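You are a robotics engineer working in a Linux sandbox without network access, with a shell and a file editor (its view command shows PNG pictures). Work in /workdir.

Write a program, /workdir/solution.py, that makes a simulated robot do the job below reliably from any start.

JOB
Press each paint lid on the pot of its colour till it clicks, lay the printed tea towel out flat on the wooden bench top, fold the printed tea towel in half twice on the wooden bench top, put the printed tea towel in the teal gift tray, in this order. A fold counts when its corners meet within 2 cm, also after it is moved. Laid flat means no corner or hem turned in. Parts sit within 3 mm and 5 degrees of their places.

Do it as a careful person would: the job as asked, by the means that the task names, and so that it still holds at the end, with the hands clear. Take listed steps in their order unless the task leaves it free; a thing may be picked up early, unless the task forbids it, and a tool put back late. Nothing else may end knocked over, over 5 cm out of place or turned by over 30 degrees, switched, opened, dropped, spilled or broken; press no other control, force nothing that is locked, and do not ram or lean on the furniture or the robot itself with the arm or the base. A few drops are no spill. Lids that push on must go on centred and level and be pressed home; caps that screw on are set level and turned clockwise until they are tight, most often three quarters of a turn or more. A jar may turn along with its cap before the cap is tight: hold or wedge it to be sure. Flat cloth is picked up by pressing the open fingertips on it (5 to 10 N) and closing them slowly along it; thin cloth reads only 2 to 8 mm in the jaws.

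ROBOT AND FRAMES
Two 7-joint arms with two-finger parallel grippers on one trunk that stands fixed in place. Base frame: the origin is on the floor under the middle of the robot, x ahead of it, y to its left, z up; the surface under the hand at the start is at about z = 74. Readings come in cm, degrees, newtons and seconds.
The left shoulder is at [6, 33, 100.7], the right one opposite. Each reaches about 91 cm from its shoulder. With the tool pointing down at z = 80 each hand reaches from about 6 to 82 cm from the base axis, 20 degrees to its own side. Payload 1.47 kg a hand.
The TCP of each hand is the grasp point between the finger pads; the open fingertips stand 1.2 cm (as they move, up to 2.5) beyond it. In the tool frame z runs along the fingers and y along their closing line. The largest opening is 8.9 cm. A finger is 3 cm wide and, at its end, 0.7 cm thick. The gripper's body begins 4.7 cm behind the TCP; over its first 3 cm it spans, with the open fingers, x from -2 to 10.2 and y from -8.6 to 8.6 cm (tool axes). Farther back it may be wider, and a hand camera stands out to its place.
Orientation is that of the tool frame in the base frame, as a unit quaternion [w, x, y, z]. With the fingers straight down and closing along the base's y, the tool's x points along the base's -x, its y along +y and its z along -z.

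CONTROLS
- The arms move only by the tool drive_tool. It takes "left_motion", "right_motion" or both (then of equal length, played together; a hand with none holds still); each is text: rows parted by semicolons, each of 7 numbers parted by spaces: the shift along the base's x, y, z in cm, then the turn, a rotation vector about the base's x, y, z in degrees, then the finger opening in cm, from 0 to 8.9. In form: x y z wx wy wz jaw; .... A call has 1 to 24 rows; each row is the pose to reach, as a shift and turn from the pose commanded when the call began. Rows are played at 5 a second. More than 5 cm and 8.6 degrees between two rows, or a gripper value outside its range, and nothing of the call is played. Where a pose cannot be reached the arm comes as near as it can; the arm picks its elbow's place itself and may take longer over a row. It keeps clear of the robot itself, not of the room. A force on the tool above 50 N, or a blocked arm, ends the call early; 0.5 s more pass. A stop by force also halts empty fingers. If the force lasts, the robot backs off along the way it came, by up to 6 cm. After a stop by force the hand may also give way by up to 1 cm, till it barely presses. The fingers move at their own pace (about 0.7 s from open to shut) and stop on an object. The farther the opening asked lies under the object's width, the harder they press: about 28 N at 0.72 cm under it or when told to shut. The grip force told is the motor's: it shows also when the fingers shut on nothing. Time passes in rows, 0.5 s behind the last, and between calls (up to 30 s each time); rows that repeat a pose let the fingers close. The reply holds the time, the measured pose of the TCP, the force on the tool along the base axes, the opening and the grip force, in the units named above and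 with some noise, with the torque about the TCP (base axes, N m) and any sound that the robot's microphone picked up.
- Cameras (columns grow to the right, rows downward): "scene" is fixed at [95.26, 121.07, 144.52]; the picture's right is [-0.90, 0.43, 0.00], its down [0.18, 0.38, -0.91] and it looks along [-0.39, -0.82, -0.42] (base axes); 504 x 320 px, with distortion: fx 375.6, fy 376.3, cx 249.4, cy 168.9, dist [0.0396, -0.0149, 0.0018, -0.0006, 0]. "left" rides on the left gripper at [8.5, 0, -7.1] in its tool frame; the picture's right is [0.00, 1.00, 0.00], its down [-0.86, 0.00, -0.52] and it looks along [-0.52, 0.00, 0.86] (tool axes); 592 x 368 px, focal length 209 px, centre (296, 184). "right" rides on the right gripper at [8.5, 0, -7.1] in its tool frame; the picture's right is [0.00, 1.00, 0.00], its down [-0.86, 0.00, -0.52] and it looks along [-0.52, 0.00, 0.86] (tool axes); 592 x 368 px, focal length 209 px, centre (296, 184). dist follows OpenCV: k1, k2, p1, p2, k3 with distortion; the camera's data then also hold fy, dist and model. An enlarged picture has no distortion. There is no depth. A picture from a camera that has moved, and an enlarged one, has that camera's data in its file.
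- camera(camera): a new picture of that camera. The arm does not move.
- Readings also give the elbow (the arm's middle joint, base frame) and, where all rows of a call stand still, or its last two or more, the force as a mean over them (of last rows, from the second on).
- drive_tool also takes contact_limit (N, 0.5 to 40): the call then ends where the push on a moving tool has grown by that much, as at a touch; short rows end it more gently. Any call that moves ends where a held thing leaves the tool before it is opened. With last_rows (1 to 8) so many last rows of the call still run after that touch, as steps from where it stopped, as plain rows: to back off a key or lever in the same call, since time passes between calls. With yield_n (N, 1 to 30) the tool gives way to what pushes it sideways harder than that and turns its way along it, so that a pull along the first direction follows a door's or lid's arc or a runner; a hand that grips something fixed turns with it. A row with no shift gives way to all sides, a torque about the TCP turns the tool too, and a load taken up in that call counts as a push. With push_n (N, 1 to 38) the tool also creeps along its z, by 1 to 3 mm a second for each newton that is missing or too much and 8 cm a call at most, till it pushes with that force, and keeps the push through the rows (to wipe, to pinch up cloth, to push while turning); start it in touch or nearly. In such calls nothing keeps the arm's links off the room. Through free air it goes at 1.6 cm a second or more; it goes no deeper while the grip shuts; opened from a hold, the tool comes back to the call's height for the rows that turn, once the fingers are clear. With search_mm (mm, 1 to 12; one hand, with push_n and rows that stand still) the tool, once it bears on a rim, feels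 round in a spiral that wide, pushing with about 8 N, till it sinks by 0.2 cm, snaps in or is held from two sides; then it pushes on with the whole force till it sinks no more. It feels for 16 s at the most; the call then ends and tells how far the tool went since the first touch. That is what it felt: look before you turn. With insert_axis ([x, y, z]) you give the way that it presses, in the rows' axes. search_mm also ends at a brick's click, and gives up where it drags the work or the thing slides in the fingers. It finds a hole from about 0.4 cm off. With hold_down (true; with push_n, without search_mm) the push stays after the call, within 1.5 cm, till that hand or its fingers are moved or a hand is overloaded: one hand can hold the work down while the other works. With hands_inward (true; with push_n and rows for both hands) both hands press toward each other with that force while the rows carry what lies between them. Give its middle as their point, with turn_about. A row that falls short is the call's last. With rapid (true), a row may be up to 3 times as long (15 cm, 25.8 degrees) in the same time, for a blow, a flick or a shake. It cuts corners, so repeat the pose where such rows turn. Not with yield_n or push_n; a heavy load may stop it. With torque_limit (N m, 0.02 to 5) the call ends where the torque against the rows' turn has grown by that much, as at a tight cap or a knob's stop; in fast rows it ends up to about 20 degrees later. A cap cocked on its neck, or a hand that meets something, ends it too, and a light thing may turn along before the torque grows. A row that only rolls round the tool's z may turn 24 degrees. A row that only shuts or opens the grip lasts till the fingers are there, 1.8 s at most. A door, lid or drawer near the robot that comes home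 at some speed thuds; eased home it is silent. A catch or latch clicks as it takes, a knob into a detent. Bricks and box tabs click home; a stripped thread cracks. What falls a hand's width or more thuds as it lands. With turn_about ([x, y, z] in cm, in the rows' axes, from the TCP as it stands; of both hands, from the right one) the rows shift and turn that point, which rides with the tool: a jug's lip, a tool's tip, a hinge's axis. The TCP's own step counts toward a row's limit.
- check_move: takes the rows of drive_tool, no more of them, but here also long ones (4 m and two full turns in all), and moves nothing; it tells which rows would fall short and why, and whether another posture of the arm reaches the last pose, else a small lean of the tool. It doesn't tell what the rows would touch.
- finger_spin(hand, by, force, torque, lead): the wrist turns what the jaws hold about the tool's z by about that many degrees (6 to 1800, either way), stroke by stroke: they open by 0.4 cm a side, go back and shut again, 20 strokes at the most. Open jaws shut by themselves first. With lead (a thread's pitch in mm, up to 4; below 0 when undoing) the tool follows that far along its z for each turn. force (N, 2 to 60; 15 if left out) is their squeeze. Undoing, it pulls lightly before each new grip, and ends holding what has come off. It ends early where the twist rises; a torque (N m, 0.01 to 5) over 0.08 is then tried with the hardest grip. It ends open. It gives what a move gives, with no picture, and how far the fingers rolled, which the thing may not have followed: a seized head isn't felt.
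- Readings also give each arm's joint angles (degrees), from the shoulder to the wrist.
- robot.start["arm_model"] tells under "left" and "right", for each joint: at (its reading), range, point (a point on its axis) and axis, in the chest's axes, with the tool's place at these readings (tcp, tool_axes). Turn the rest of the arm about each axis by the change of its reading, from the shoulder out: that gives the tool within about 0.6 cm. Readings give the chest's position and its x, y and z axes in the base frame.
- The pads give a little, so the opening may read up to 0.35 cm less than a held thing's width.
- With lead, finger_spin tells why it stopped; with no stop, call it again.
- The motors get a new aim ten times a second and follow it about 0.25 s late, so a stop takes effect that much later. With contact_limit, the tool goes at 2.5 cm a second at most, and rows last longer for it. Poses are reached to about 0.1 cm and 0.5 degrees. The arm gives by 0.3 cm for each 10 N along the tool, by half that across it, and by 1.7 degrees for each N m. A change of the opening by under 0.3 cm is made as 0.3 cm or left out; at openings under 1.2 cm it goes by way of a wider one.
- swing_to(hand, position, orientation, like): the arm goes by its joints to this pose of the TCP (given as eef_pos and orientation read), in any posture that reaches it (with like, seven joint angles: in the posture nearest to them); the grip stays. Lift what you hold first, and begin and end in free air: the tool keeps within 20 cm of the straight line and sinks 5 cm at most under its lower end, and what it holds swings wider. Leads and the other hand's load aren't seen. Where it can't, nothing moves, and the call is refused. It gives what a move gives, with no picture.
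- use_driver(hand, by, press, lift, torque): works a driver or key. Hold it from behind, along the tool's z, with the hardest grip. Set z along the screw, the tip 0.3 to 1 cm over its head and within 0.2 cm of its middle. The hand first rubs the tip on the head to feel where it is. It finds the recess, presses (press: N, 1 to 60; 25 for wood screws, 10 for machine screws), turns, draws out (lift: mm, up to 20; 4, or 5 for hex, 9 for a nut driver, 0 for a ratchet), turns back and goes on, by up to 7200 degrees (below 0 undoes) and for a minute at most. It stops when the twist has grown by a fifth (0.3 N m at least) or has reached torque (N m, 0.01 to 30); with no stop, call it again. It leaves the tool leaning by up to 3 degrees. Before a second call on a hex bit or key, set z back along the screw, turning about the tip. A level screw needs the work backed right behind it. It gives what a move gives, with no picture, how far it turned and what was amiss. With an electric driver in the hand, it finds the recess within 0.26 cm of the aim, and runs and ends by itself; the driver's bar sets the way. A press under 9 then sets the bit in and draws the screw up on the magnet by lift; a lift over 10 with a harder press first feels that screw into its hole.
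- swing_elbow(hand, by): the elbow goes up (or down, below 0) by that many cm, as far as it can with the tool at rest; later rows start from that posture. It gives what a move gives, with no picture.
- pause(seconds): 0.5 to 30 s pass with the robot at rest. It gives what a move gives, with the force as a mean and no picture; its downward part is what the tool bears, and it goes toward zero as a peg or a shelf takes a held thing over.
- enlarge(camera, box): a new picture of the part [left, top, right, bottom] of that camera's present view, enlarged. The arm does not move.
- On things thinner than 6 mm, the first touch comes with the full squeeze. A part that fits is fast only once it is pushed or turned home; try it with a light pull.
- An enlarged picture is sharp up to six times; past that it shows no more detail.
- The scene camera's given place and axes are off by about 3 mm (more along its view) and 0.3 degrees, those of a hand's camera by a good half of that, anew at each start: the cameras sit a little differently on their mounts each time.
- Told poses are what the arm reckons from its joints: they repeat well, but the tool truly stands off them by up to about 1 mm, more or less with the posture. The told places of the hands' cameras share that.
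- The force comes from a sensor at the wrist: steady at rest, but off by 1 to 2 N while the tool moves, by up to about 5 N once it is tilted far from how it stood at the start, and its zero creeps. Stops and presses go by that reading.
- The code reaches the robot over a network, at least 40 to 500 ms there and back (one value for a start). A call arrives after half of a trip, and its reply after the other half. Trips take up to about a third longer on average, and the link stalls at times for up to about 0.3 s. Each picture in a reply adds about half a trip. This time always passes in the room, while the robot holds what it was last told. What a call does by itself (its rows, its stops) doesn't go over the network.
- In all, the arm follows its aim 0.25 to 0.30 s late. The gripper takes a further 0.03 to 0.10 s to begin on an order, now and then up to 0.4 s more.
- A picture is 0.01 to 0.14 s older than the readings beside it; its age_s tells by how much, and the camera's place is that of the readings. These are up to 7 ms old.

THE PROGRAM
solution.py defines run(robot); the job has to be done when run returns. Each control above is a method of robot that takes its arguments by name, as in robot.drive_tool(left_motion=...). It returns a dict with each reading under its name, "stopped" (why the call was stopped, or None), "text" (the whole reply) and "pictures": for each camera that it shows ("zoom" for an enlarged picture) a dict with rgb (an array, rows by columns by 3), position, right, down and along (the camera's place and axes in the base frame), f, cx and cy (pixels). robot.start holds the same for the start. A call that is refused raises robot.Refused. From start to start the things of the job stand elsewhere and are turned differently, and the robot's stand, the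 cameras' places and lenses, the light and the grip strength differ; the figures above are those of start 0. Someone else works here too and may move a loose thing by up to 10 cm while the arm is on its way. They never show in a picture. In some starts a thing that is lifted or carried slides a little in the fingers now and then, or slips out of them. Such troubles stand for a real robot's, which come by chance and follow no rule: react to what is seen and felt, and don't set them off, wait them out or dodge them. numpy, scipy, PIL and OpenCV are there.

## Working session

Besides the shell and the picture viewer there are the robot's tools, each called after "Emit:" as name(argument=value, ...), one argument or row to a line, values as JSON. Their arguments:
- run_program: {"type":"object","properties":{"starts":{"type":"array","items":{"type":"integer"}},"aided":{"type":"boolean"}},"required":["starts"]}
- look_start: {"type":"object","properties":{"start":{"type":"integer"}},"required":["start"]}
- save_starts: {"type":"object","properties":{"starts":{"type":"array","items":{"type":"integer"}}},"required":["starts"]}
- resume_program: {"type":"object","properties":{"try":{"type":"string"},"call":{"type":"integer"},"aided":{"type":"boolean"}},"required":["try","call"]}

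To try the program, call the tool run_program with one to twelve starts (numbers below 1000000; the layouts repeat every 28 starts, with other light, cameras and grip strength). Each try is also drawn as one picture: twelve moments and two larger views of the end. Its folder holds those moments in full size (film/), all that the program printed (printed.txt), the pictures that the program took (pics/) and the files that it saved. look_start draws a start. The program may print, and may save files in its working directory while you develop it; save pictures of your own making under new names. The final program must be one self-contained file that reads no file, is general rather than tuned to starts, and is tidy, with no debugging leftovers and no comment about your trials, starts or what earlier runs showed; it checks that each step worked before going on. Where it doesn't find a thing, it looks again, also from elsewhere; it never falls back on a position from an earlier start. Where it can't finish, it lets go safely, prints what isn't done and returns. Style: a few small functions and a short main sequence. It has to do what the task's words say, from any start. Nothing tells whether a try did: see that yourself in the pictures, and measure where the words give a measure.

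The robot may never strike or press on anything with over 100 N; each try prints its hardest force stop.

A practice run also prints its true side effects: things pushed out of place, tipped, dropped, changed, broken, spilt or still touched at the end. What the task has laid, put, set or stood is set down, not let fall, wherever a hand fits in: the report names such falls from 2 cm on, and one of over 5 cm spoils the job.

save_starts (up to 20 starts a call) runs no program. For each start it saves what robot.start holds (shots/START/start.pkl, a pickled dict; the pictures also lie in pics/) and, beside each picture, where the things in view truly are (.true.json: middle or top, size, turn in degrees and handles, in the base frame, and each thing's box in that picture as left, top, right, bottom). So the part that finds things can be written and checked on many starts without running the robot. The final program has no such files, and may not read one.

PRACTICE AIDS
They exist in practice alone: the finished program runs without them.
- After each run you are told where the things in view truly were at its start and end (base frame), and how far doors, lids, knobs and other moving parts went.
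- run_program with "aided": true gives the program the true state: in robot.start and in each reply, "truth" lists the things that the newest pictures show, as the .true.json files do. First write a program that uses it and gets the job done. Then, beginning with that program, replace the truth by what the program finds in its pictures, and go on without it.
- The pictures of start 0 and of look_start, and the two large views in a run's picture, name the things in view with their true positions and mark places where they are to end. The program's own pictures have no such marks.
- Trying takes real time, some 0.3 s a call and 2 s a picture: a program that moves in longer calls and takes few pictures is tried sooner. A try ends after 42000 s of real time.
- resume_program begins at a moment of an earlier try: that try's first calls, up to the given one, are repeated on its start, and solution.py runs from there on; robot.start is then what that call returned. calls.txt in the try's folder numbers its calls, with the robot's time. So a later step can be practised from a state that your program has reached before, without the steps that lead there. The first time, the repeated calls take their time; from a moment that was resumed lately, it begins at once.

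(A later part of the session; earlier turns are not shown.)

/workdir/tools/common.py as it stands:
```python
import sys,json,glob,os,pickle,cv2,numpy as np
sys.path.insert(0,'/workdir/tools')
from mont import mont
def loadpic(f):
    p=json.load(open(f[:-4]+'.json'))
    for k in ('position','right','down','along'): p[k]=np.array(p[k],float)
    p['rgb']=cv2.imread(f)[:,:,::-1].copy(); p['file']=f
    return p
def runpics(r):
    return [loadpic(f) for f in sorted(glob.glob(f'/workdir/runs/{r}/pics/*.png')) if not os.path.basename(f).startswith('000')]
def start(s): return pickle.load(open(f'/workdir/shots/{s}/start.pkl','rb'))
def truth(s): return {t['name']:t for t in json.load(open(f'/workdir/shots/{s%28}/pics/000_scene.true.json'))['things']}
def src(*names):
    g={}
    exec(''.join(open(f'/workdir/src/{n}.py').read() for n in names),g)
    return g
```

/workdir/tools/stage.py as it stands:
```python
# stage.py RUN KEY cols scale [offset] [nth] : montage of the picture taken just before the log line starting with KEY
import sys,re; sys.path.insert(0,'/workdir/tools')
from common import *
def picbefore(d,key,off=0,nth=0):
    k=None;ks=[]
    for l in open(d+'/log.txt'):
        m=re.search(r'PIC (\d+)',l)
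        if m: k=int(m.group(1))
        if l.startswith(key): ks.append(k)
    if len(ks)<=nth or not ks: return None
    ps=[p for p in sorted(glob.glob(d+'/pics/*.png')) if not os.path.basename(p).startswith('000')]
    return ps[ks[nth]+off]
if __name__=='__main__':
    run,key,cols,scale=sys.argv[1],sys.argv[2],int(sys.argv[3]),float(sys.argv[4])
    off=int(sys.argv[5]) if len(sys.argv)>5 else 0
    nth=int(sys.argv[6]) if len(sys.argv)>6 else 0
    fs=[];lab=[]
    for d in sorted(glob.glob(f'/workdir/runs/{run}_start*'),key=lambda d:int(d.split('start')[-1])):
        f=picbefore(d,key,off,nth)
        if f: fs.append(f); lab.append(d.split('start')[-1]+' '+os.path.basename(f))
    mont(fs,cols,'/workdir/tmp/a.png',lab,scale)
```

```bash
cd /workdir && cat src/lids.py; sed -n '/^def lay_edge/,/^def take_ridge/p' src_021/cloth.py | head -80; ls runs | tail -50 | tr '\n' ' '
```

```text
LID_HAND = "right"
PAINT_VIEWS = [pose((38, -46), 114, 340), pose((60, -46), 110, 180), pose((45, -68), 108, 250), pose((45, -25), 108, 250), pose((50, -55), 100, 100)]
CLOSE_UP = (176, 115, 416, 264)


class PaintSet:
    """Where the pots and the loose lids were last seen."""

    def __init__(self, bot):
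        self.bot, self.pots, self.lids, self.shut = bot, {}, {}, set()
        self.views = itertools.cycle(PAINT_VIEWS)

    def survey(self, colours):
        for view in itertools.islice(self.views, len(PAINT_VIEWS)):
            self.bot.shift(LID_HAND, (0, 0, max(0, 88 - self.bot.pose(LID_HAND)[2])))
            self.bot.go(LID_HAND, reachable(LID_HAND, view))
            pic = self.bot.look(LID_HAND)
            open_pots = spot_pots(pic)
            self.pots.update(open_pots)
            for colour, lid in spot_lids(pic).items():
                raised = locate(pic, project(pic, lid), POT_TOP)
                if all(norm(raised[:2] - pot) > 2.5 for pot in self.pots.values()):
                    self.lids[colour] = lid
                elif colour not in open_pots:
                    self.lids.setdefault(colour, raised)
            if all(c in self.pots and c in self.lids for c in colours):
                return True
        return False

    def yaw(self):
        """The hand's turn that closes the fingers along the rows of pots."""
        xy = np.array(list(self.pots.values()))
        gaps = [heading(a - b) for a, b in itertools.combinations(xy, 2) if norm(a - b) < 6.3]
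        return np.median([nearest_turn(g, 180, 90) for g in gaps or [0]])


def upright(xy, z, yaw):
    return reachable(LID_HAND, pose(xy, z, yaw), 64.7)


def holds_lid(bot):
    return 3.7 < bot.width(LID_HAND) < 4.35


def finger_room(pic, lid):
    """The turn at which the fingers come down on the plainest ground."""
    plan = Plan(pic, lid[2] - LID_HEIGHT / 2, lid[:2] - 5, lid[:2] + 5, 0.2)
    offset, colour = plan.xy - lid[:2], lab(plan.rgb)
    ground = np.median(colour[abs(norm(offset) - 3.3) < 0.4], 0)

    def clutter(yaw):
        under = (abs(offset @ toward(yaw)) < 1.8) & (abs(abs(offset @ toward(yaw + 90)) - 3.5) < 0.65)
        return max(np.percentile(norm(colour[under] - ground), 95), 9) + abs(yaw - 180) / 30
    return min(range(90, 271, 10), key=clutter)


def fetch_lid(bot, colour, near, yaw):
    bot.go(LID_HAND, upright(near, near[2] + 7.5, yaw), jaw=5.4)
    pic = bot.look(LID_HAND, CLOSE_UP)
    lid, quality = fit_lid(pic, colour, vec(*near, 0, 0), (0.7, 0.7, 0.5, 13, 13))
    log("LIDFIT", colour, lid, quality, TRUTH.get(colour + " paint lid"))
    if quality < 0.42:
        raise Setback("the lid is not where it was")
    yaw = finger_room(pic, lid) if norm(lid[3:]) < 9 else nearest_turn(heading(lid[3:]), 180, 180)
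    bot.go(LID_HAND, upright(lid, lid[2] + 5, yaw))
    bot.go(LID_HAND, upright(lid, lid[2] - 0.9, yaw), step=0.45, contact_limit=3.5)
    depth = lid[2] - bot.pose(LID_HAND)[2]
    if depth > -0.1:
        bot.shift(LID_HAND, (0, 0, np.clip(depth - 0.35, 0.05, 0.5)))
        bot.fingers([LID_HAND], 0)
    if not holds_lid(bot):
        bot.fingers([LID_HAND], 5.4)
        raise Setback("the fingers did not get the lid")
    bot.go(LID_HAND, upright(lid, max(POT_TOP, lid[2]) + 2.5, yaw), step=3)


def seating_pose(bot, colour, paints):
    """Sees lid and pot in one picture; returns the pose that has the lid on the pot's neck."""
    for last in (False, True):
        bot.go(LID_HAND, upright(paints.pots[colour], POT_TOP + 7, paints.yaw()))
        if not holds_lid(bot):
            raise Setback("the lid slipped out")
        pic, hand = bot.look(LID_HAND, CLOSE_UP), bot.pose(LID_HAND)
        rim, quality = fit_rim(pic, paints.pots[colour])
        paint = colour_at(Plan(pic, rim[2], rim[:2] - 1.2, rim[:2] + 1.2, 0.1), (12, 12))
        log("RIMFIT", colour, rim, quality, paint)
        if quality > 0.45 and paint in (colour, "black"):
            break
        if last or not paints.survey([colour]):
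            raise Setback("the pot is not to be seen")
    paints.pots[colour] = rim[:2]
    lid, quality = fit_lid(pic, colour, vec(*advance(hand, -0.3)[:3], 0, 0), (0.3, 0.3, 0.3, 10, 10))
    log("INHAND", colour, lid - hand[[0, 1, 2, 4, 5]], quality, TRUTH.get(colour + " paint lid"))
    if quality < 0.35 or norm(lid[3:]) > 9:
        raise Setback("the lid sits askew in the fingers")
    goal = hand[:3] + rim[:3] - lid[:3]
    return upright(goal, goal[2] - 0.1, hand[3])


def set_lid(bot, goal):
    above = goal + vec(0, 0, 1.0, 0, 0, 0)
    bot.go(LID_HAND, goal + vec(0, 0, 2.5, 0, 0, 0), goal + vec(0, 0, 1.3, 0, 0, 0), above, step=2.5)
    bot.settle(LID_HAND, above)
    bot.go(LID_HAND, goal, step=0.1, contact_limit=3)
    log("SET", bot.pose(LID_HAND) - goal)
    if bot.pose(LID_HAND)[2] > goal[2] + 0.35:
        bot.fingers([LID_HAND], 0, 0, push_n=6, search_mm=2.5)
    bot.fingers([LID_HAND], 4.7)
    bot.shift(LID_HAND, (0, 0, 2.5), step=1.3)


def press_lid(bot):
    """Presses with the shut fingertips, harder step by step and without side force, till the lid clicks."""
    bot.fingers([LID_HAND], 0)
    bot.go(LID_HAND, upright(bot.pose(LID_HAND), POT_TOP + 2.2, bot.pose(LID_HAND)[3]))
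    zero = bot.force(LID_HAND)
    bot.shift(LID_HAND, (0, 0, -2), step=0.25, contact_limit=4)
    clicked = bot.heard("snap", "click")
    while not clicked and bot.force(LID_HAND)[2] < 40 and bot.pose(LID_HAND)[2] > POT_TOP:
        bot.shift(LID_HAND, (*(bot.force(LID_HAND) - zero)[:2] / 40, -0.3))
        clicked = bot.heard("snap", "click")
    bot.shift(LID_HAND, (0, 0, 4), step=2)
    return clicked


def lay_aside(bot, paints):
    """Sets the held lid down on bare bench, where it lies level."""
    spot = np.mean(list(paints.pots.values()), 0) + (-3, 17)
    while any(norm(spot - lid[:2]) < 8 for lid in paints.lids.values()):
        spot[1] += 2
    bot.go(LID_HAND, upright(spot, POT_TOP + 5, 180))
    bot.go(LID_HAND, upright(spot, TOP, 180), step=0.45, contact_limit=5)
    bot.fingers([LID_HAND], 4.5, 5.4)


def shut_pot(bot, paints, colour, yaw):
    if not (colour in paints.pots and colour in paints.lids or paints.survey([colour])):
        raise Setback("lid or pot not found")
    fetch_lid(bot, colour, paints.lids[colour], yaw)
    set_lid(bot, seating_pose(bot, colour, paints))
    paints.lids[colour] = vec(*paints.pots[colour], POT_TOP)
    if press_lid(bot):
        paints.shut.add(colour)


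def shut_pots(bot):
    """Returns the colours whose pots are still open."""
    paints = PaintSet(bot)
    paints.survey(COLOURS)
    for colour in sorted(COLOURS, key=lambda c: paints.pots.get(c, [99])[0]):
        for yaw in (180, 180, 260, 100, 220, 140):
            try:
                shut_pot(bot, paints, colour, yaw)
            except Setback as trouble:
                log("SETBACK", colour, trouble)
                paints.lids.pop(colour, None)
                if holds_lid(bot):
                    lay_aside(bot, paints)
            if colour in paints.shut:
                break
    return set(COLOURS) - paints.shut
def lay_edge(bot, middle, height, span, yaws, across, reach=level_reach):
    """Brings the held edge down there, moving away from the robot, and lets it go."""
    out = right_of(across)
    goal = abreast(middle - out * HEM, height + 0.25, span, yaws, across, reach)
    carry(bot, *({h: p + vec(*(-back * out), rise, 0, 0, 0) for h, p in goal.items()} for back, rise in ((2, 3), (0, 1.2), (0, 0.4), (0, 0))), step=2.5)
    release(bot, out)


def comb_out(bot, bench, yaws, span):
    """Hangs the towel in front of the bench and draws it up over the edge, away from the robot."""
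    start, end = vec(bench.edge - 5, bench.lane), vec(max(bench.edge + 4.5, 27) + LONG, bench.lane)
    end[1] += np.clip(2 * (norm(end + (-HEM, SPAN / 2) - SHOULDER["left"][:2]) - 81.5), 0, 8)
    carry(bot, abreast(start + (15, 2), 30, span - 1, {h: (bot.pose(h)[3] + yaws[h]) / 2 for h in HANDS}), abreast(start, LONG + 2, span, yaws))
    bot.look("scene"); log("HANG", TW())
    carry(bot, *(abreast(xy, z, span, yaws) for xy, z in ((start, LONG - 10), (start + (31, 0), 7), (end - (8, 0), 4))), step=3.8)
    lay_edge(bot, end, 0.6, span, yaws, Y, lambda h, p: reachable(h, p, 63.2))


def flatten(bot, bench):
    for turn in range(8):
        scene = bench.overview()
        near = [c for c in scene.corners(0.6) if c.long[0] > 0.85 and abs(c.xy[1] - bench.lane + c.short[1] * SHORT / 2) < 10
                and bench.has_room(Bite(c.xy + c.short * LOOSE_INSET, -c.long, 0), GAP + 0.3)]
        log("VIEW_flat", turn, scene.lies_flat(), len(near), scene.cloth.sum() * 0.04 / 1680, [(np.round(c.xy, 1).tolist(), round(c.flaw, 2)) for c in scene.corners(1)], TW())
        if turn and scene.lies_flat() or turn > 3 and len(near) == 2 and scene.area() > LONG * SHORT:
            return scene
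        if len(near) == 2:
            take_edge(bot, bench, scene, LOOSE_INSET)
            comb_out(bot, bench, FACING, SHORT - 2 * LOOSE_INSET)
        else:
            take_diagonal(bot, bench, scene)
            take_ear(bot, bench)
            comb_out(bot, bench, *untwist(bot, bench))
    raise Setback("the towel does not lie flat")


def fold_along(bot, bench, scene):
    """Draws the towel closer by its near corners and turns them over onto the far ones. Returns where the corners lie."""
    middle, across = vec(max(bench.edge + 28, 55), np.clip(-16, bench.lane, bench.tray[1] - 34)), Y
    take_edge(bot, bench, scene, INSET)
    carry(bot, *(abreast(middle - X * back, height, SPAN) for back, height in ((36.2, 21), (22, 19.5), (8.4, 7))), step=3)
    corners, across = bench.corners_below({h: middle + SIDE[h] * Y * SHORT / 2 for h in HANDS}, 1, across)
    log("TAILS", middle, *corners.values(), TW())
    if abs(norm(corners["left"] - corners["right"]) - SHORT) > 3:
        raise Setback("the lower half is out of shape")
    middle = (corners["left"] + corners["right"]) / 2
    lay_edge(bot, middle, 2 * LAYER + V["drop"], SPAN, FACING, across, lambda h, p: reachable(h, p - vec(0, 0, 0, 0, V["lean"], 0), 61.5))
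    carry(bot, abreast(middle - right_of(across) * HEM, 10, SPAN, FACING, across), jaw=OPEN)
    after, _ = bench.corners_below(corners, 1, across)
    zoom(bot, HANDS, "laid")
    log("LAID", *after.values(), TW())
    return {h: (corners[h] + after[h]) / 2 for h in HANDS}


def take_ridge(bot, bench, corners):
013_start4 013_start53 013_start7 014_start24 015_start24 016_start24 017_start24 018_start24 019_start24 020_start24 021_start23 021_start30 021_start41 021_start43 021_start52 021_start55 021_start57 021_start60 021_start63 021_start74 021_start76 021_start81 022_start102 022_start104 022_start107 022_start108 022_start109 022_start111 022_start85 022_start86 022_start88 022_start91 022_start97 022_start99 023_start107 024_start107 025_start113 025_start116 025_start119 025_start125 025_start132 025_start136 025_start137 025_start139 025_start141 025_start144 025_start160 025_start165 026_start111 027_start111 
```

```bash
cd /workdir && cat src/e18.py; cat tools/lg.sh; grep -vE "^#" runs/026_start111/log.txt | cut -c1-260 | head -70; echo; grep -vE "^#" runs/027_start111/log.txt | cut -c1-260 | head -40
```

```text
def probe(bot, h, bite, opening, thickness):
    p = advance(pose(bite.xy + bite.out * opening / 2, TOP + 0.05 + max(thickness, 0.26) - thickness / 2, bite.yaw, -bite.out * np.degrees(thickness / opening)), TIP - tip_length(opening))
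    bot.go(h, raised(p, 0.8), jaw=opening)
    f0, t0 = bot.force(h), vec(*bot.state[h + "_ft_torque"])
    bot.go(h, raised(p, -0.25), step=0.6)
    for dz in (0, -0.35):
        if dz:
            bot.play({h: [[0, 0, dz, 0, 0, 0, opening]] * 2})
        f, t = bot.force(h) - f0, vec(*bot.state[h + "_ft_torque"]) - t0
        out = vec(*bite.out, 0)
        moment = (t * 100 - np.cross([0, 0, -2.35], f)) @ np.cross(out, [0, 0, 1])
        q = bot.pose(h)
        log("PROBE", thickness, "tilt_cm", -np.radians(q[4:] @ bite.out) * opening, "z", advance(q, tip_length(opening) - TIP)[2] - TOP, "F", f, "T", t * 100, "centre_out", moment / f[2])


def run(robot):
    try:
        bot = Bot(Spy(robot))
        bench = Bench(bot)
        scene = bench.see("right", height=0.3)
        edge = np.percentile(scene.points()[abs(scene.points()[:, 0] - 49) < 1][:, 1], 0.5)
        bite = Bite(vec(49, edge + 3.2), -Y, 180)
        bare = Bite(vec(68, edge + 8), -Y, 180)
        carry(bot, over("right", bare.xy, 5), jaw=4.4)
        for t in (0.1, 0, -0.1):
            probe(bot, "right", bare, 4.4, t)
        carry(bot, over("right", bare.xy, 6), over("right", bite.xy, 6), over("right", bite.xy, 2), jaw=4.4)
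        for t in (0.4, 0.28, 0.18, 0.08, -0.02):
            probe(bot, "right", bite, 4.4, t)
        carry(bot, over("right", bite.xy, 15), jaw=4.4)
        finish(bot, bench, scene)
    except Exception:
        log(_tb.format_exc())
#!/bin/sh
# lg.sh RUN_startS [regex]: notes of a try without the move lines
grep -vE "^(#[0-9]+ \[[0-9]+\] (t=|PIC)|TRAYSEEN|Z_)" /workdir/runs/$1/log.txt | grep -E "${2:-.}" | sed 's/np.float64//g; s/TW //; s/\], \[/ | /g; s/[][,]//g' | cut -c1-${3:-200}
TRAYSEEN [44.23, 26.73] [29.72, 23.02] 86.52 [45.1, 26.6, 74.4] -93.0
PROBE 0.1 tilt_cm 0.11 z 0.08 F [0.0, -0.1, 1.7] T [-6.0, 1.0, -1.0] centre_out 3.39
PROBE 0.1 tilt_cm 0.09 z 0.05 F [-3.3, -0.5, 6.6] T [-22.0, 6.0, -8.0] centre_out 3.16
PROBE 0 tilt_cm 0.0 z 0.19 F [0.1, 0.0, 0.2] T [0.0, 2.0, 0.0] centre_out 0.0
PROBE 0 tilt_cm -0.0 z -0.0 F [-1.7, -0.2, 3.7] T [0.0, 0.0, 0.0] centre_out -0.13
PROBE -0.1 tilt_cm -0.11 z 0.12 F [0.0, -0.5, 0.0] T [8.0, 0.0, -1.0] centre_out -inf
PROBE -0.1 tilt_cm -0.1 z 0.06 F [-1.6, -0.5, 3.5] T [12.0, 7.0, 2.0] centre_out -3.76
PROBE 0.4 tilt_cm 0.4 z 0.25 F [-2.5, -0.8, 6.5] T [-17.0, 4.0, -3.0] centre_out 2.33
PROBE 0.4 tilt_cm 0.38 z 0.11 F [-4.2, -3.6, 11.3] T [-34.0, 12.0, -5.0] centre_out 2.26
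PROBE 0.28 tilt_cm 0.27 z 0.15 F [-2.1, 0.3, 4.1] T [-15.0, 12.0, -2.0] centre_out 3.83
PROBE 0.28 tilt_cm 0.26 z 0.06 F [-4.7, -1.4, 10.9] T [-28.0, 19.0, -5.0] centre_out 2.27
PROBE 0.18 tilt_cm 0.2 z 0.14 F [-0.3, 0.8, 2.3] T [2.0, -2.0, 0.0] centre_out -0.05
PROBE 0.18 tilt_cm 0.18 z 0.1 F [-4.1, -0.2, 9.3] T [-5.0, 9.0, -2.0] centre_out 0.49
PROBE 0.08 tilt_cm 0.1 z 0.17 F [0.1, 0.6, 2.0] T [8.0, 0.0, 0.0] centre_out -3.29
PROBE 0.08 tilt_cm 0.11 z 0.12 F [-2.0, 0.8, 8.5] T [27.0, 8.0, 4.0] centre_out -2.96
PROBE -0.02 tilt_cm -0.0 z 0.21 F [-0.9, -0.5, 3.2] T [7.0, 0.0, 2.0] centre_out -2.55
PROBE -0.02 tilt_cm 0.03 z 0.13 F [-2.1, 1.2, 8.3] T [21.0, 2.0, 4.0] centre_out -2.19
ENDS 2 3.2 [61.2, 7.03] [37.9, 5.83] TW (39.0 -29.4 0.2) (38.3 5.7 0.5) (38.0 5.6 0.3) (37.9 -29.1 0.1) xy 35.1 xyz 35.1 open 0.5 top 1.9
PRESS 7.4 7.4
BEHIND [np.float64(0.0), np.float64(0.0)]
Z_edge 0.38 0.94
HELD True 0.38 0.94 TW (38.9 -28.9 0.3) (37.6 -1.2 8.7) (38.4 -1.0 8.4) (38.0 -28.6 0.1) xy 27.9 xyz 29.1 open 0.42 top 9.9
HANG TW (26.5 -21.7 4.9) (25.8 -19.8 37.6) (25.5 -19.1 37.5) (24.1 -18.5 3.3) xy 4.0 xyz 34.4 open 0.06 top 39.1
TAILS [37.0, -8.27] [35.8, 2.38] [37.15, -22.91] 23.29 TW (38.4 -22.6 0.7) (51.9 -19.7 13.6) (51.6 -19.0 13.5) (36.4 -19.1 1.4) xy 15.5 xyz 19.7 open 0.3 top 15.1
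Z_down 0.38 0.94
DOWN [38.43, -3.07] [39.36, -21.03] TW (37.7 -22.9 0.4) (39.4 -23.5 1.9) (39.1 -22.8 1.8) (35.8 -19.3 1.1) xy 5.5 xyz 5.6 open 0.25 top 4.6
Z_laid 8.89 8.89
LAID [35.25, 2.26] [37.6, -24.06] TW (37.7 -22.9 0.1) (37.8 -23.5 0.5) (38.2 -22.7 0.4) (35.7 -19.5 0.6) xy 4.5 xyz 4.5 open 0.26 top 4.3
TRAYSEEN [44.25, 26.74] [29.67, 23.07] 86.5 [45.1, 26.6, 74.4] -93.0
FOLDED [18.56, 27.02] 451.92 TW (37.7 -22.9 0.1) (37.8 -23.5 0.5) (38.2 -22.7 0.4) (35.7 -19.5 0.6) xy 4.5 xyz 4.5 open 0.26 top 4.3
QUARTER [43.72, -0.95] 94.3 TW (37.7 -22.9 0.1) (37.8 -23.5 0.5) (38.2 -22.7 0.4) (35.7 -19.5 0.6) xy 4.5 xyz 4.5 open 0.26 top 4.3
PRESS 3.5
Z_spine 0.32
SPINEHELD 0.32 0 TW (37.6 -23.5 0.1) (37.6 -23.9 0.5) (38.1 -23.2 0.3) (35.6 -20.0 0.6) xy 4.4 xyz 4.4 open 0.24 top 6.0
HUNG TW (35.3 -9.3 0.1) (35.2 -9.6 0.5) (35.8 -9.0 0.3) (33.6 -5.6 0.6) xy 4.3 xyz 4.3 open 0.21 top 10.9
HUNG TW (35.2 6.3 0.3) (34.4 7.2 0.4) (35.1 7.7 0.2) (33.4 10.0 2.3) xy 4.1 xyz 4.6 open 0.23 top 9.9
DOWN TW (35.7 12.9 1.1) (35.2 14.2 1.0) (35.5 14.4 0.6) (33.9 17.8 0.7) xy 5.2 xyz 5.2 open 0.25 top 5.3
END TW (35.7 12.9 1.1) (35.2 14.2 1.0) (35.5 14.4 0.6) (33.9 17.8 0.7) xy 5.2 xyz 5.2 open 0.27 top 3.7

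TRAYSEEN [44.26, 26.74] [29.72, 23.07] 86.5 [45.1, 26.6, 74.4] -93.0
CREASE 0.4 -0.1
CREASE 4.5 5.0
CREASE 0.0 -0.3
CREASE 0.0 -0.1
CREASE 4.8 3.1
CREASE 0.0 -0.4
CREASED TW (38.9 -29.4 0.2) (38.3 5.8 0.5) (38.1 5.6 0.3) (37.8 -29.0 0.1) xy 35.2 xyz 35.2 open 0.5 top 1.9
ENDS 2 3.2 [61.4, 6.94] [38.0, 5.84] TW (38.9 -29.4 0.2) (38.3 5.8 0.5) (38.1 5.6 0.3) (37.8 -29.0 0.1) xy 35.2 xyz 35.2 open 0.5 top 1.9
PRESS 6.6 7.9
BEHIND [np.float64(0.0), np.float64(0.0)]
Z_edge 0.45 0.88
HELD True 0.45 0.88 TW (38.7 -29.0 0.3) (37.9 -1.2 8.1) (38.3 -1.0 8.3) (37.9 -28.8 0.1) xy 28.0 xyz 29.1 open 0.42 top 9.7
HANG TW (25.7 -19.5 4.4) (25.8 -19.6 37.0) (25.8 -19.2 37.2) (24.6 -19.3 4.0) xy 1.2 xyz 33.2 open 0.06 top 38.6
TAILS [37.0, -8.26] [37.4, 3.46] [36.5, -20.77] 23.44 TW (37.9 -20.3 1.1) (51.9 -19.7 13.0) (51.8 -19.2 13.2) (36.9 -18.7 1.4) xy 15.0 xyz 19.0 open 0.29 top 14.7
Z_down 0.35 0.88
DOWN [39.56, -1.02] [38.83, -19.1] TW (36.8 -20.4 0.9) (38.6 -21.3 1.4) (38.6 -20.9 1.6) (35.9 -18.8 1.2) xy 3.7 xyz 3.7 open 0.26 top 3.2
Z_laid 8.89 8.89
LAID [37.31, 3.53] [35.48, -22.08] TW (36.2 -20.5 0.1) (36.5 -21.4 0.8) (36.8 -20.8 1.1) (35.3 -18.9 0.7) xy 2.8 xyz 2.8 open 0.26 top 2.6
TRAYSEEN [44.22, 26.73] [29.71, 23.09] 86.55 [45.1, 26.6, 74.4] -93.0
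FOLDED [26.66, 18.38] 446.88 TW (36.2 -20.5 0.1) (36.5 -21.4 0.8) (36.8 -20.8 1.1) (35.3 -18.9 0.7) xy 2.8 xyz 2.8 open 0.26 top 2.6
QUARTER [45.39, -0.18] 87.19 TW (36.2 -20.5 0.1) (36.5 -21.4 0.8) (36.8 -20.8 1.1) (35.3 -18.9 0.7) xy 2.8 xyz 2.8 open 0.26 top 2.6
PRESS 2.4
Z_spine 0.32
SPINEHELD 0.32 0 TW (36.5 -20.3 0.1) (36.8 -21.0 0.8) (37.1 -20.4 1.0) (35.6 -18.6 0.5) xy 2.7 xyz 2.7 open 0.24 top 5.5
HUNG TW (37.0 -8.9 0.1) (37.3 -9.6 0.8) (37.5 -8.9 1.0) (35.8 -7.2 0.5) xy 2.8 xyz 2.8 open 0.2 top 11.1
HUNG TW (35.9 8.2 0.1) (36.2 8.7 0.3) (36.4 8.9 0.5) (35.1 10.1 2.0) xy 2.1 xyz 2.8 open 0.21 top 9.6
DOWN TW (36.9 13.4 0.7) (36.8 13.8 0.9) (37.1 14.5 1.0) (35.9 16.6 0.7) xy 3.4 xyz 3.4 open 0.24 top 4.6
END TW (36.9 13.4 0.7) (36.8 13.8 0.9) (37.1 14.5 1.0) (35.9 16.6 0.7) xy 3.4 xyz 3.4 open 0.25 top 4.3
```

```bash
cd /workdir && ls runs/027_start111/ | head -50; python -c "
import json,glob
f=sorted(glob.glob('runs/027_start111/truth*.json'))[-1]
for t in json.load(open(f)):
    if 'towel' in t['name']: print(t)
"
```

```text
calls.txt
film
film.png
log.txt
pics
printed.txt
solution.py
truth000.json
truth001.json
truth002.json
truth003.json
truth004.json
truth005.json
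truth006.json
truth007.json
truth008.json
truth009.json
truth010.json
truth011.json
truth012.json
truth013.json
truth014.json
truth015.json
truth016.json
truth017.json
truth018.json
truth019.json
truth020.json
truth021.json
truth022.json
truth023.json
truth024.json
truth025.json
truth026.json
{'name': 'printed tea towel', 'centre': [45.0, 26.3, 74.9], 'corners': [[36.2, 38.1, 75.2], [36.9, 13.4, 74.7], [53.8, 14.7, 75.9], [52.4, 38.9, 75.2]], 'top_z': 78.3, 'own_corners': [[36.9, 13.4, 74.7], [36.8, 13.8, 74.9], [37.1, 14.5, 75.0], [35.9, 16.6, 74.7]], 'lies_open': 0.25}
{'name': 'towel tray', 'top': [45.1, 26.6, 74.4], 'size': [29.2, 21.7], 'yaw': -93.0}
```

```bash
cd /workdir && cat tools/zm.py tools/im.py; grep -E "PIC|^Z_|HUNG|HELD|DOWN" runs/027_start111/log.txt | cut -c1-60
```

```text
# zm.py RUN starts KEY:off:nth,... scale : rows = starts
import sys; sys.path.insert(0,'/workdir/tools')
from stage import *
run,starts,keys,scale=sys.argv[1:5]
ims=[];lab=[]
for s in starts.split(','):
    for k in keys.split(','):
        a=k.split(':'); f=picbefore(f'/workdir/runs/{run}_start{s}',a[0],*map(int,a[1:]))
        im=cv2.imread(f) if f else np.zeros((368,592,3),np.uint8)
        im=cv2.resize(im,(592,368))
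        if len(sys.argv)>5:
            l,t,r,b=map(int,sys.argv[5].split(',')); im=im[t:b,l:r]
        ims.append(im); lab.append(s+' '+k)
mont(ims,len(keys.split(',')),'/workdir/tmp/a.png',lab,float(scale))
# im.py cols scale RUN_startS:callnum,callnum[@l,t,r,b] ... -> tmp/a.png
import sys,glob; sys.path.insert(0,'/workdir/tools')
from common import *
ims=[];lab=[]
for a in sys.argv[3:]:
    a,*box=a.split('@'); d,ns=a.split(':')
    for n in ns.split(','):
        f=glob.glob(f'/workdir/runs/{d}/pics/{int(n):03d}_*.png')[0]
        im=cv2.imread(f)
        if box:
            l,t,r,b=map(int,box[0].split(',')); im=im[t:b,l:r]
        ims.append(im); lab.append(d[4:]+':'+n)
h=max(i.shape[0] for i in ims); w=max(i.shape[1] for i in ims)
ims=[cv2.resize(i,(w,h)) for i in ims]
mont(ims,int(sys.argv[1]),'/workdir/tmp/a.png',lab,float(sys.argv[2]))
#2 [5] PIC 0 left [[38.9, -29.3, 74.2], [38.3, 5.7, 74.6], [
#3 [7] PIC 1 right [[38.9, -29.3, 74.2], [38.3, 5.7, 74.6], 
#11 [150] PIC 2 right [[38.9, -29.4, 74.2], [38.3, 5.8, 74.5
#13 [161] PIC 3 left [[38.9, -29.4, 74.2], [38.3, 5.8, 74.5]
#14 [162] PIC 4 right [[38.9, -29.4, 74.2], [38.3, 5.8, 74.5
#21 [410] PIC 5 left [[38.7, -29.0, 74.3], [37.9, -1.2, 82.1
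#22 [414] PIC 6 right [[38.7, -29.0, 74.3], [37.9, -1.2, 82.
#23 [419] PIC 7 left [166, 130, 426, 292] [[38.7, -29.0, 74.
#24 [423] PIC 8 right [166, 130, 426, 292] [[38.7, -29.0, 74
Z_edge 0.45 0.88
HELD True 0.45 0.88 TW (38.7 -29.0 0.3) (37.9 -1.2 8.1) (38.
#26 [521] PIC 9 scene [[25.7, -19.5, 78.4], [25.8, -19.6, 11
#28 [636] PIC 10 left [[37.9, -20.3, 75.1], [51.9, -19.7, 87
#29 [641] PIC 11 right [[37.9, -20.3, 75.1], [51.9, -19.7, 8
#32 [736] PIC 12 left [166, 130, 426, 292] [[36.8, -20.4, 74
#33 [740] PIC 13 right [166, 130, 426, 292] [[36.8, -20.4, 7
Z_down 0.35 0.88
DOWN [39.56, -1.02] [38.83, -19.1] TW (36.8 -20.4 0.9) (38.6
#36 [792] PIC 14 left [[36.2, -20.5, 74.1], [36.5, -21.4, 74
#37 [793] PIC 15 right [[36.2, -20.5, 74.1], [36.5, -21.4, 7
#38 [795] PIC 16 left [166, 130, 426, 292] [[36.2, -20.5, 74
#39 [796] PIC 17 right [166, 130, 426, 292] [[36.2, -20.5, 7
Z_laid 8.89 8.89
#41 [816] PIC 18 left [[36.2, -20.5, 74.1], [36.5, -21.4, 74
#42 [819] PIC 19 right [[36.2, -20.5, 74.1], [36.5, -21.4, 7
#49 [1035] PIC 20 left [166, 130, 426, 292] [[36.5, -20.3, 7
Z_spine 0.32
SPINEHELD 0.32 0 TW (36.5 -20.3 0.1) (36.8 -21.0 0.8) (37.1 
#51 [1124] PIC 21 scene [[37.0, -8.9, 74.1], [37.3, -9.6, 74
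#52 [1128] PIC 22 left [[37.0, -8.9, 74.1], [37.3, -9.6, 74.
HUNG TW (37.0 -8.9 0.1) (37.3 -9.6 0.8) (37.5 -8.9 1.0) (35.
#54 [1214] PIC 23 scene [[35.9, 8.2, 74.1], [36.2, 8.7, 74.3
#55 [1219] PIC 24 left [[35.9, 8.2, 74.1], [36.2, 8.7, 74.3]
HUNG TW (35.9 8.2 0.1) (36.2 8.7 0.3) (36.4 8.9 0.5) (35.1 1
#57 [1283] PIC 25 left [[36.9, 13.4, 74.7], [36.8, 13.8, 74.
DOWN TW (36.9 13.4 0.7) (36.8 13.8 0.9) (37.1 14.5 1.0) (35.
#60 [1350] PIC 26 left [[36.9, 13.4, 74.7], [36.8, 13.8, 74.
```

```bash
cd /workdir && ls runs/027_start111/pics | grep png | tr '\n' ' '; python tools/im.py 3 1 027_start111:14,24,33,39,49,52,55,57,60
```

```text
113_right.png 115_left.png 116_right.png 125_right.png 128_left.png 129_right.png 137_left.png 138_right.png 139_zoom.png 140_zoom.png 142_scene.png 144_left.png 145_right.png 148_zoom.png 149_zoom.png 153_left.png 154_right.png 155_zoom.png 156_zoom.png 158_left.png 159_right.png 167_zoom.png 169_scene.png 170_left.png 172_scene.png 173_left.png 175_left.png 178_left.png Traceback (most recent call last):
  File "/workdir/tools/im.py", line 8, in <module>
    f=glob.glob(f'/workdir/runs/{d}/pics/{int(n):03d}_*.png')[0]
      ~~~~~~~~~~~~~~~~~~~~~~~~~~~~~~~~~~~~~~~~~~~~~~~~~~~~~~~^^^
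IndexError: list index out of range
```

View /workdir/tmp/a.png

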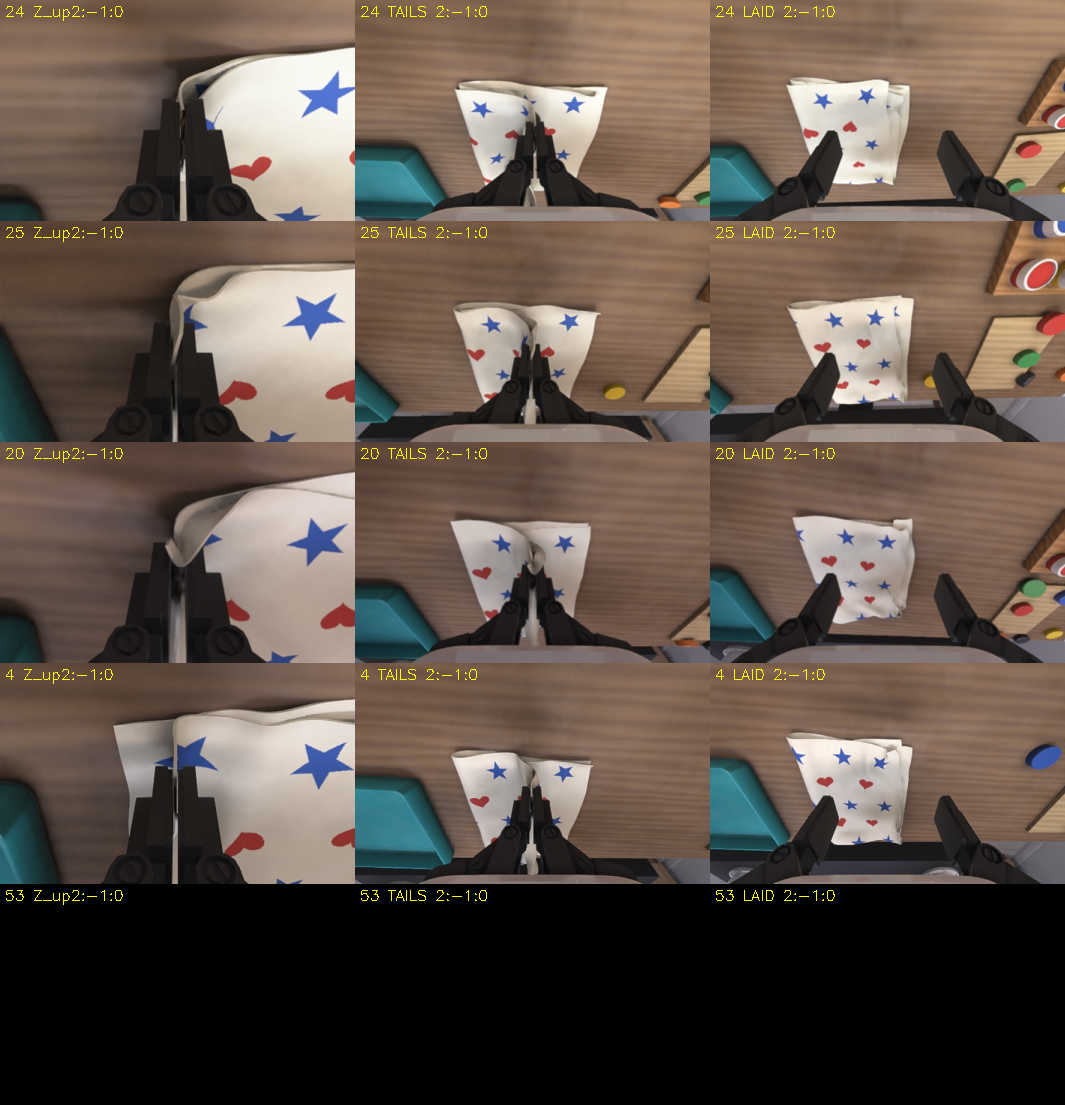

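```bash
cd /workdir && python tools/im.py 3 1 027_start111:129,140,149,159,167,170,173,175,178
```

```text
(no output)
```

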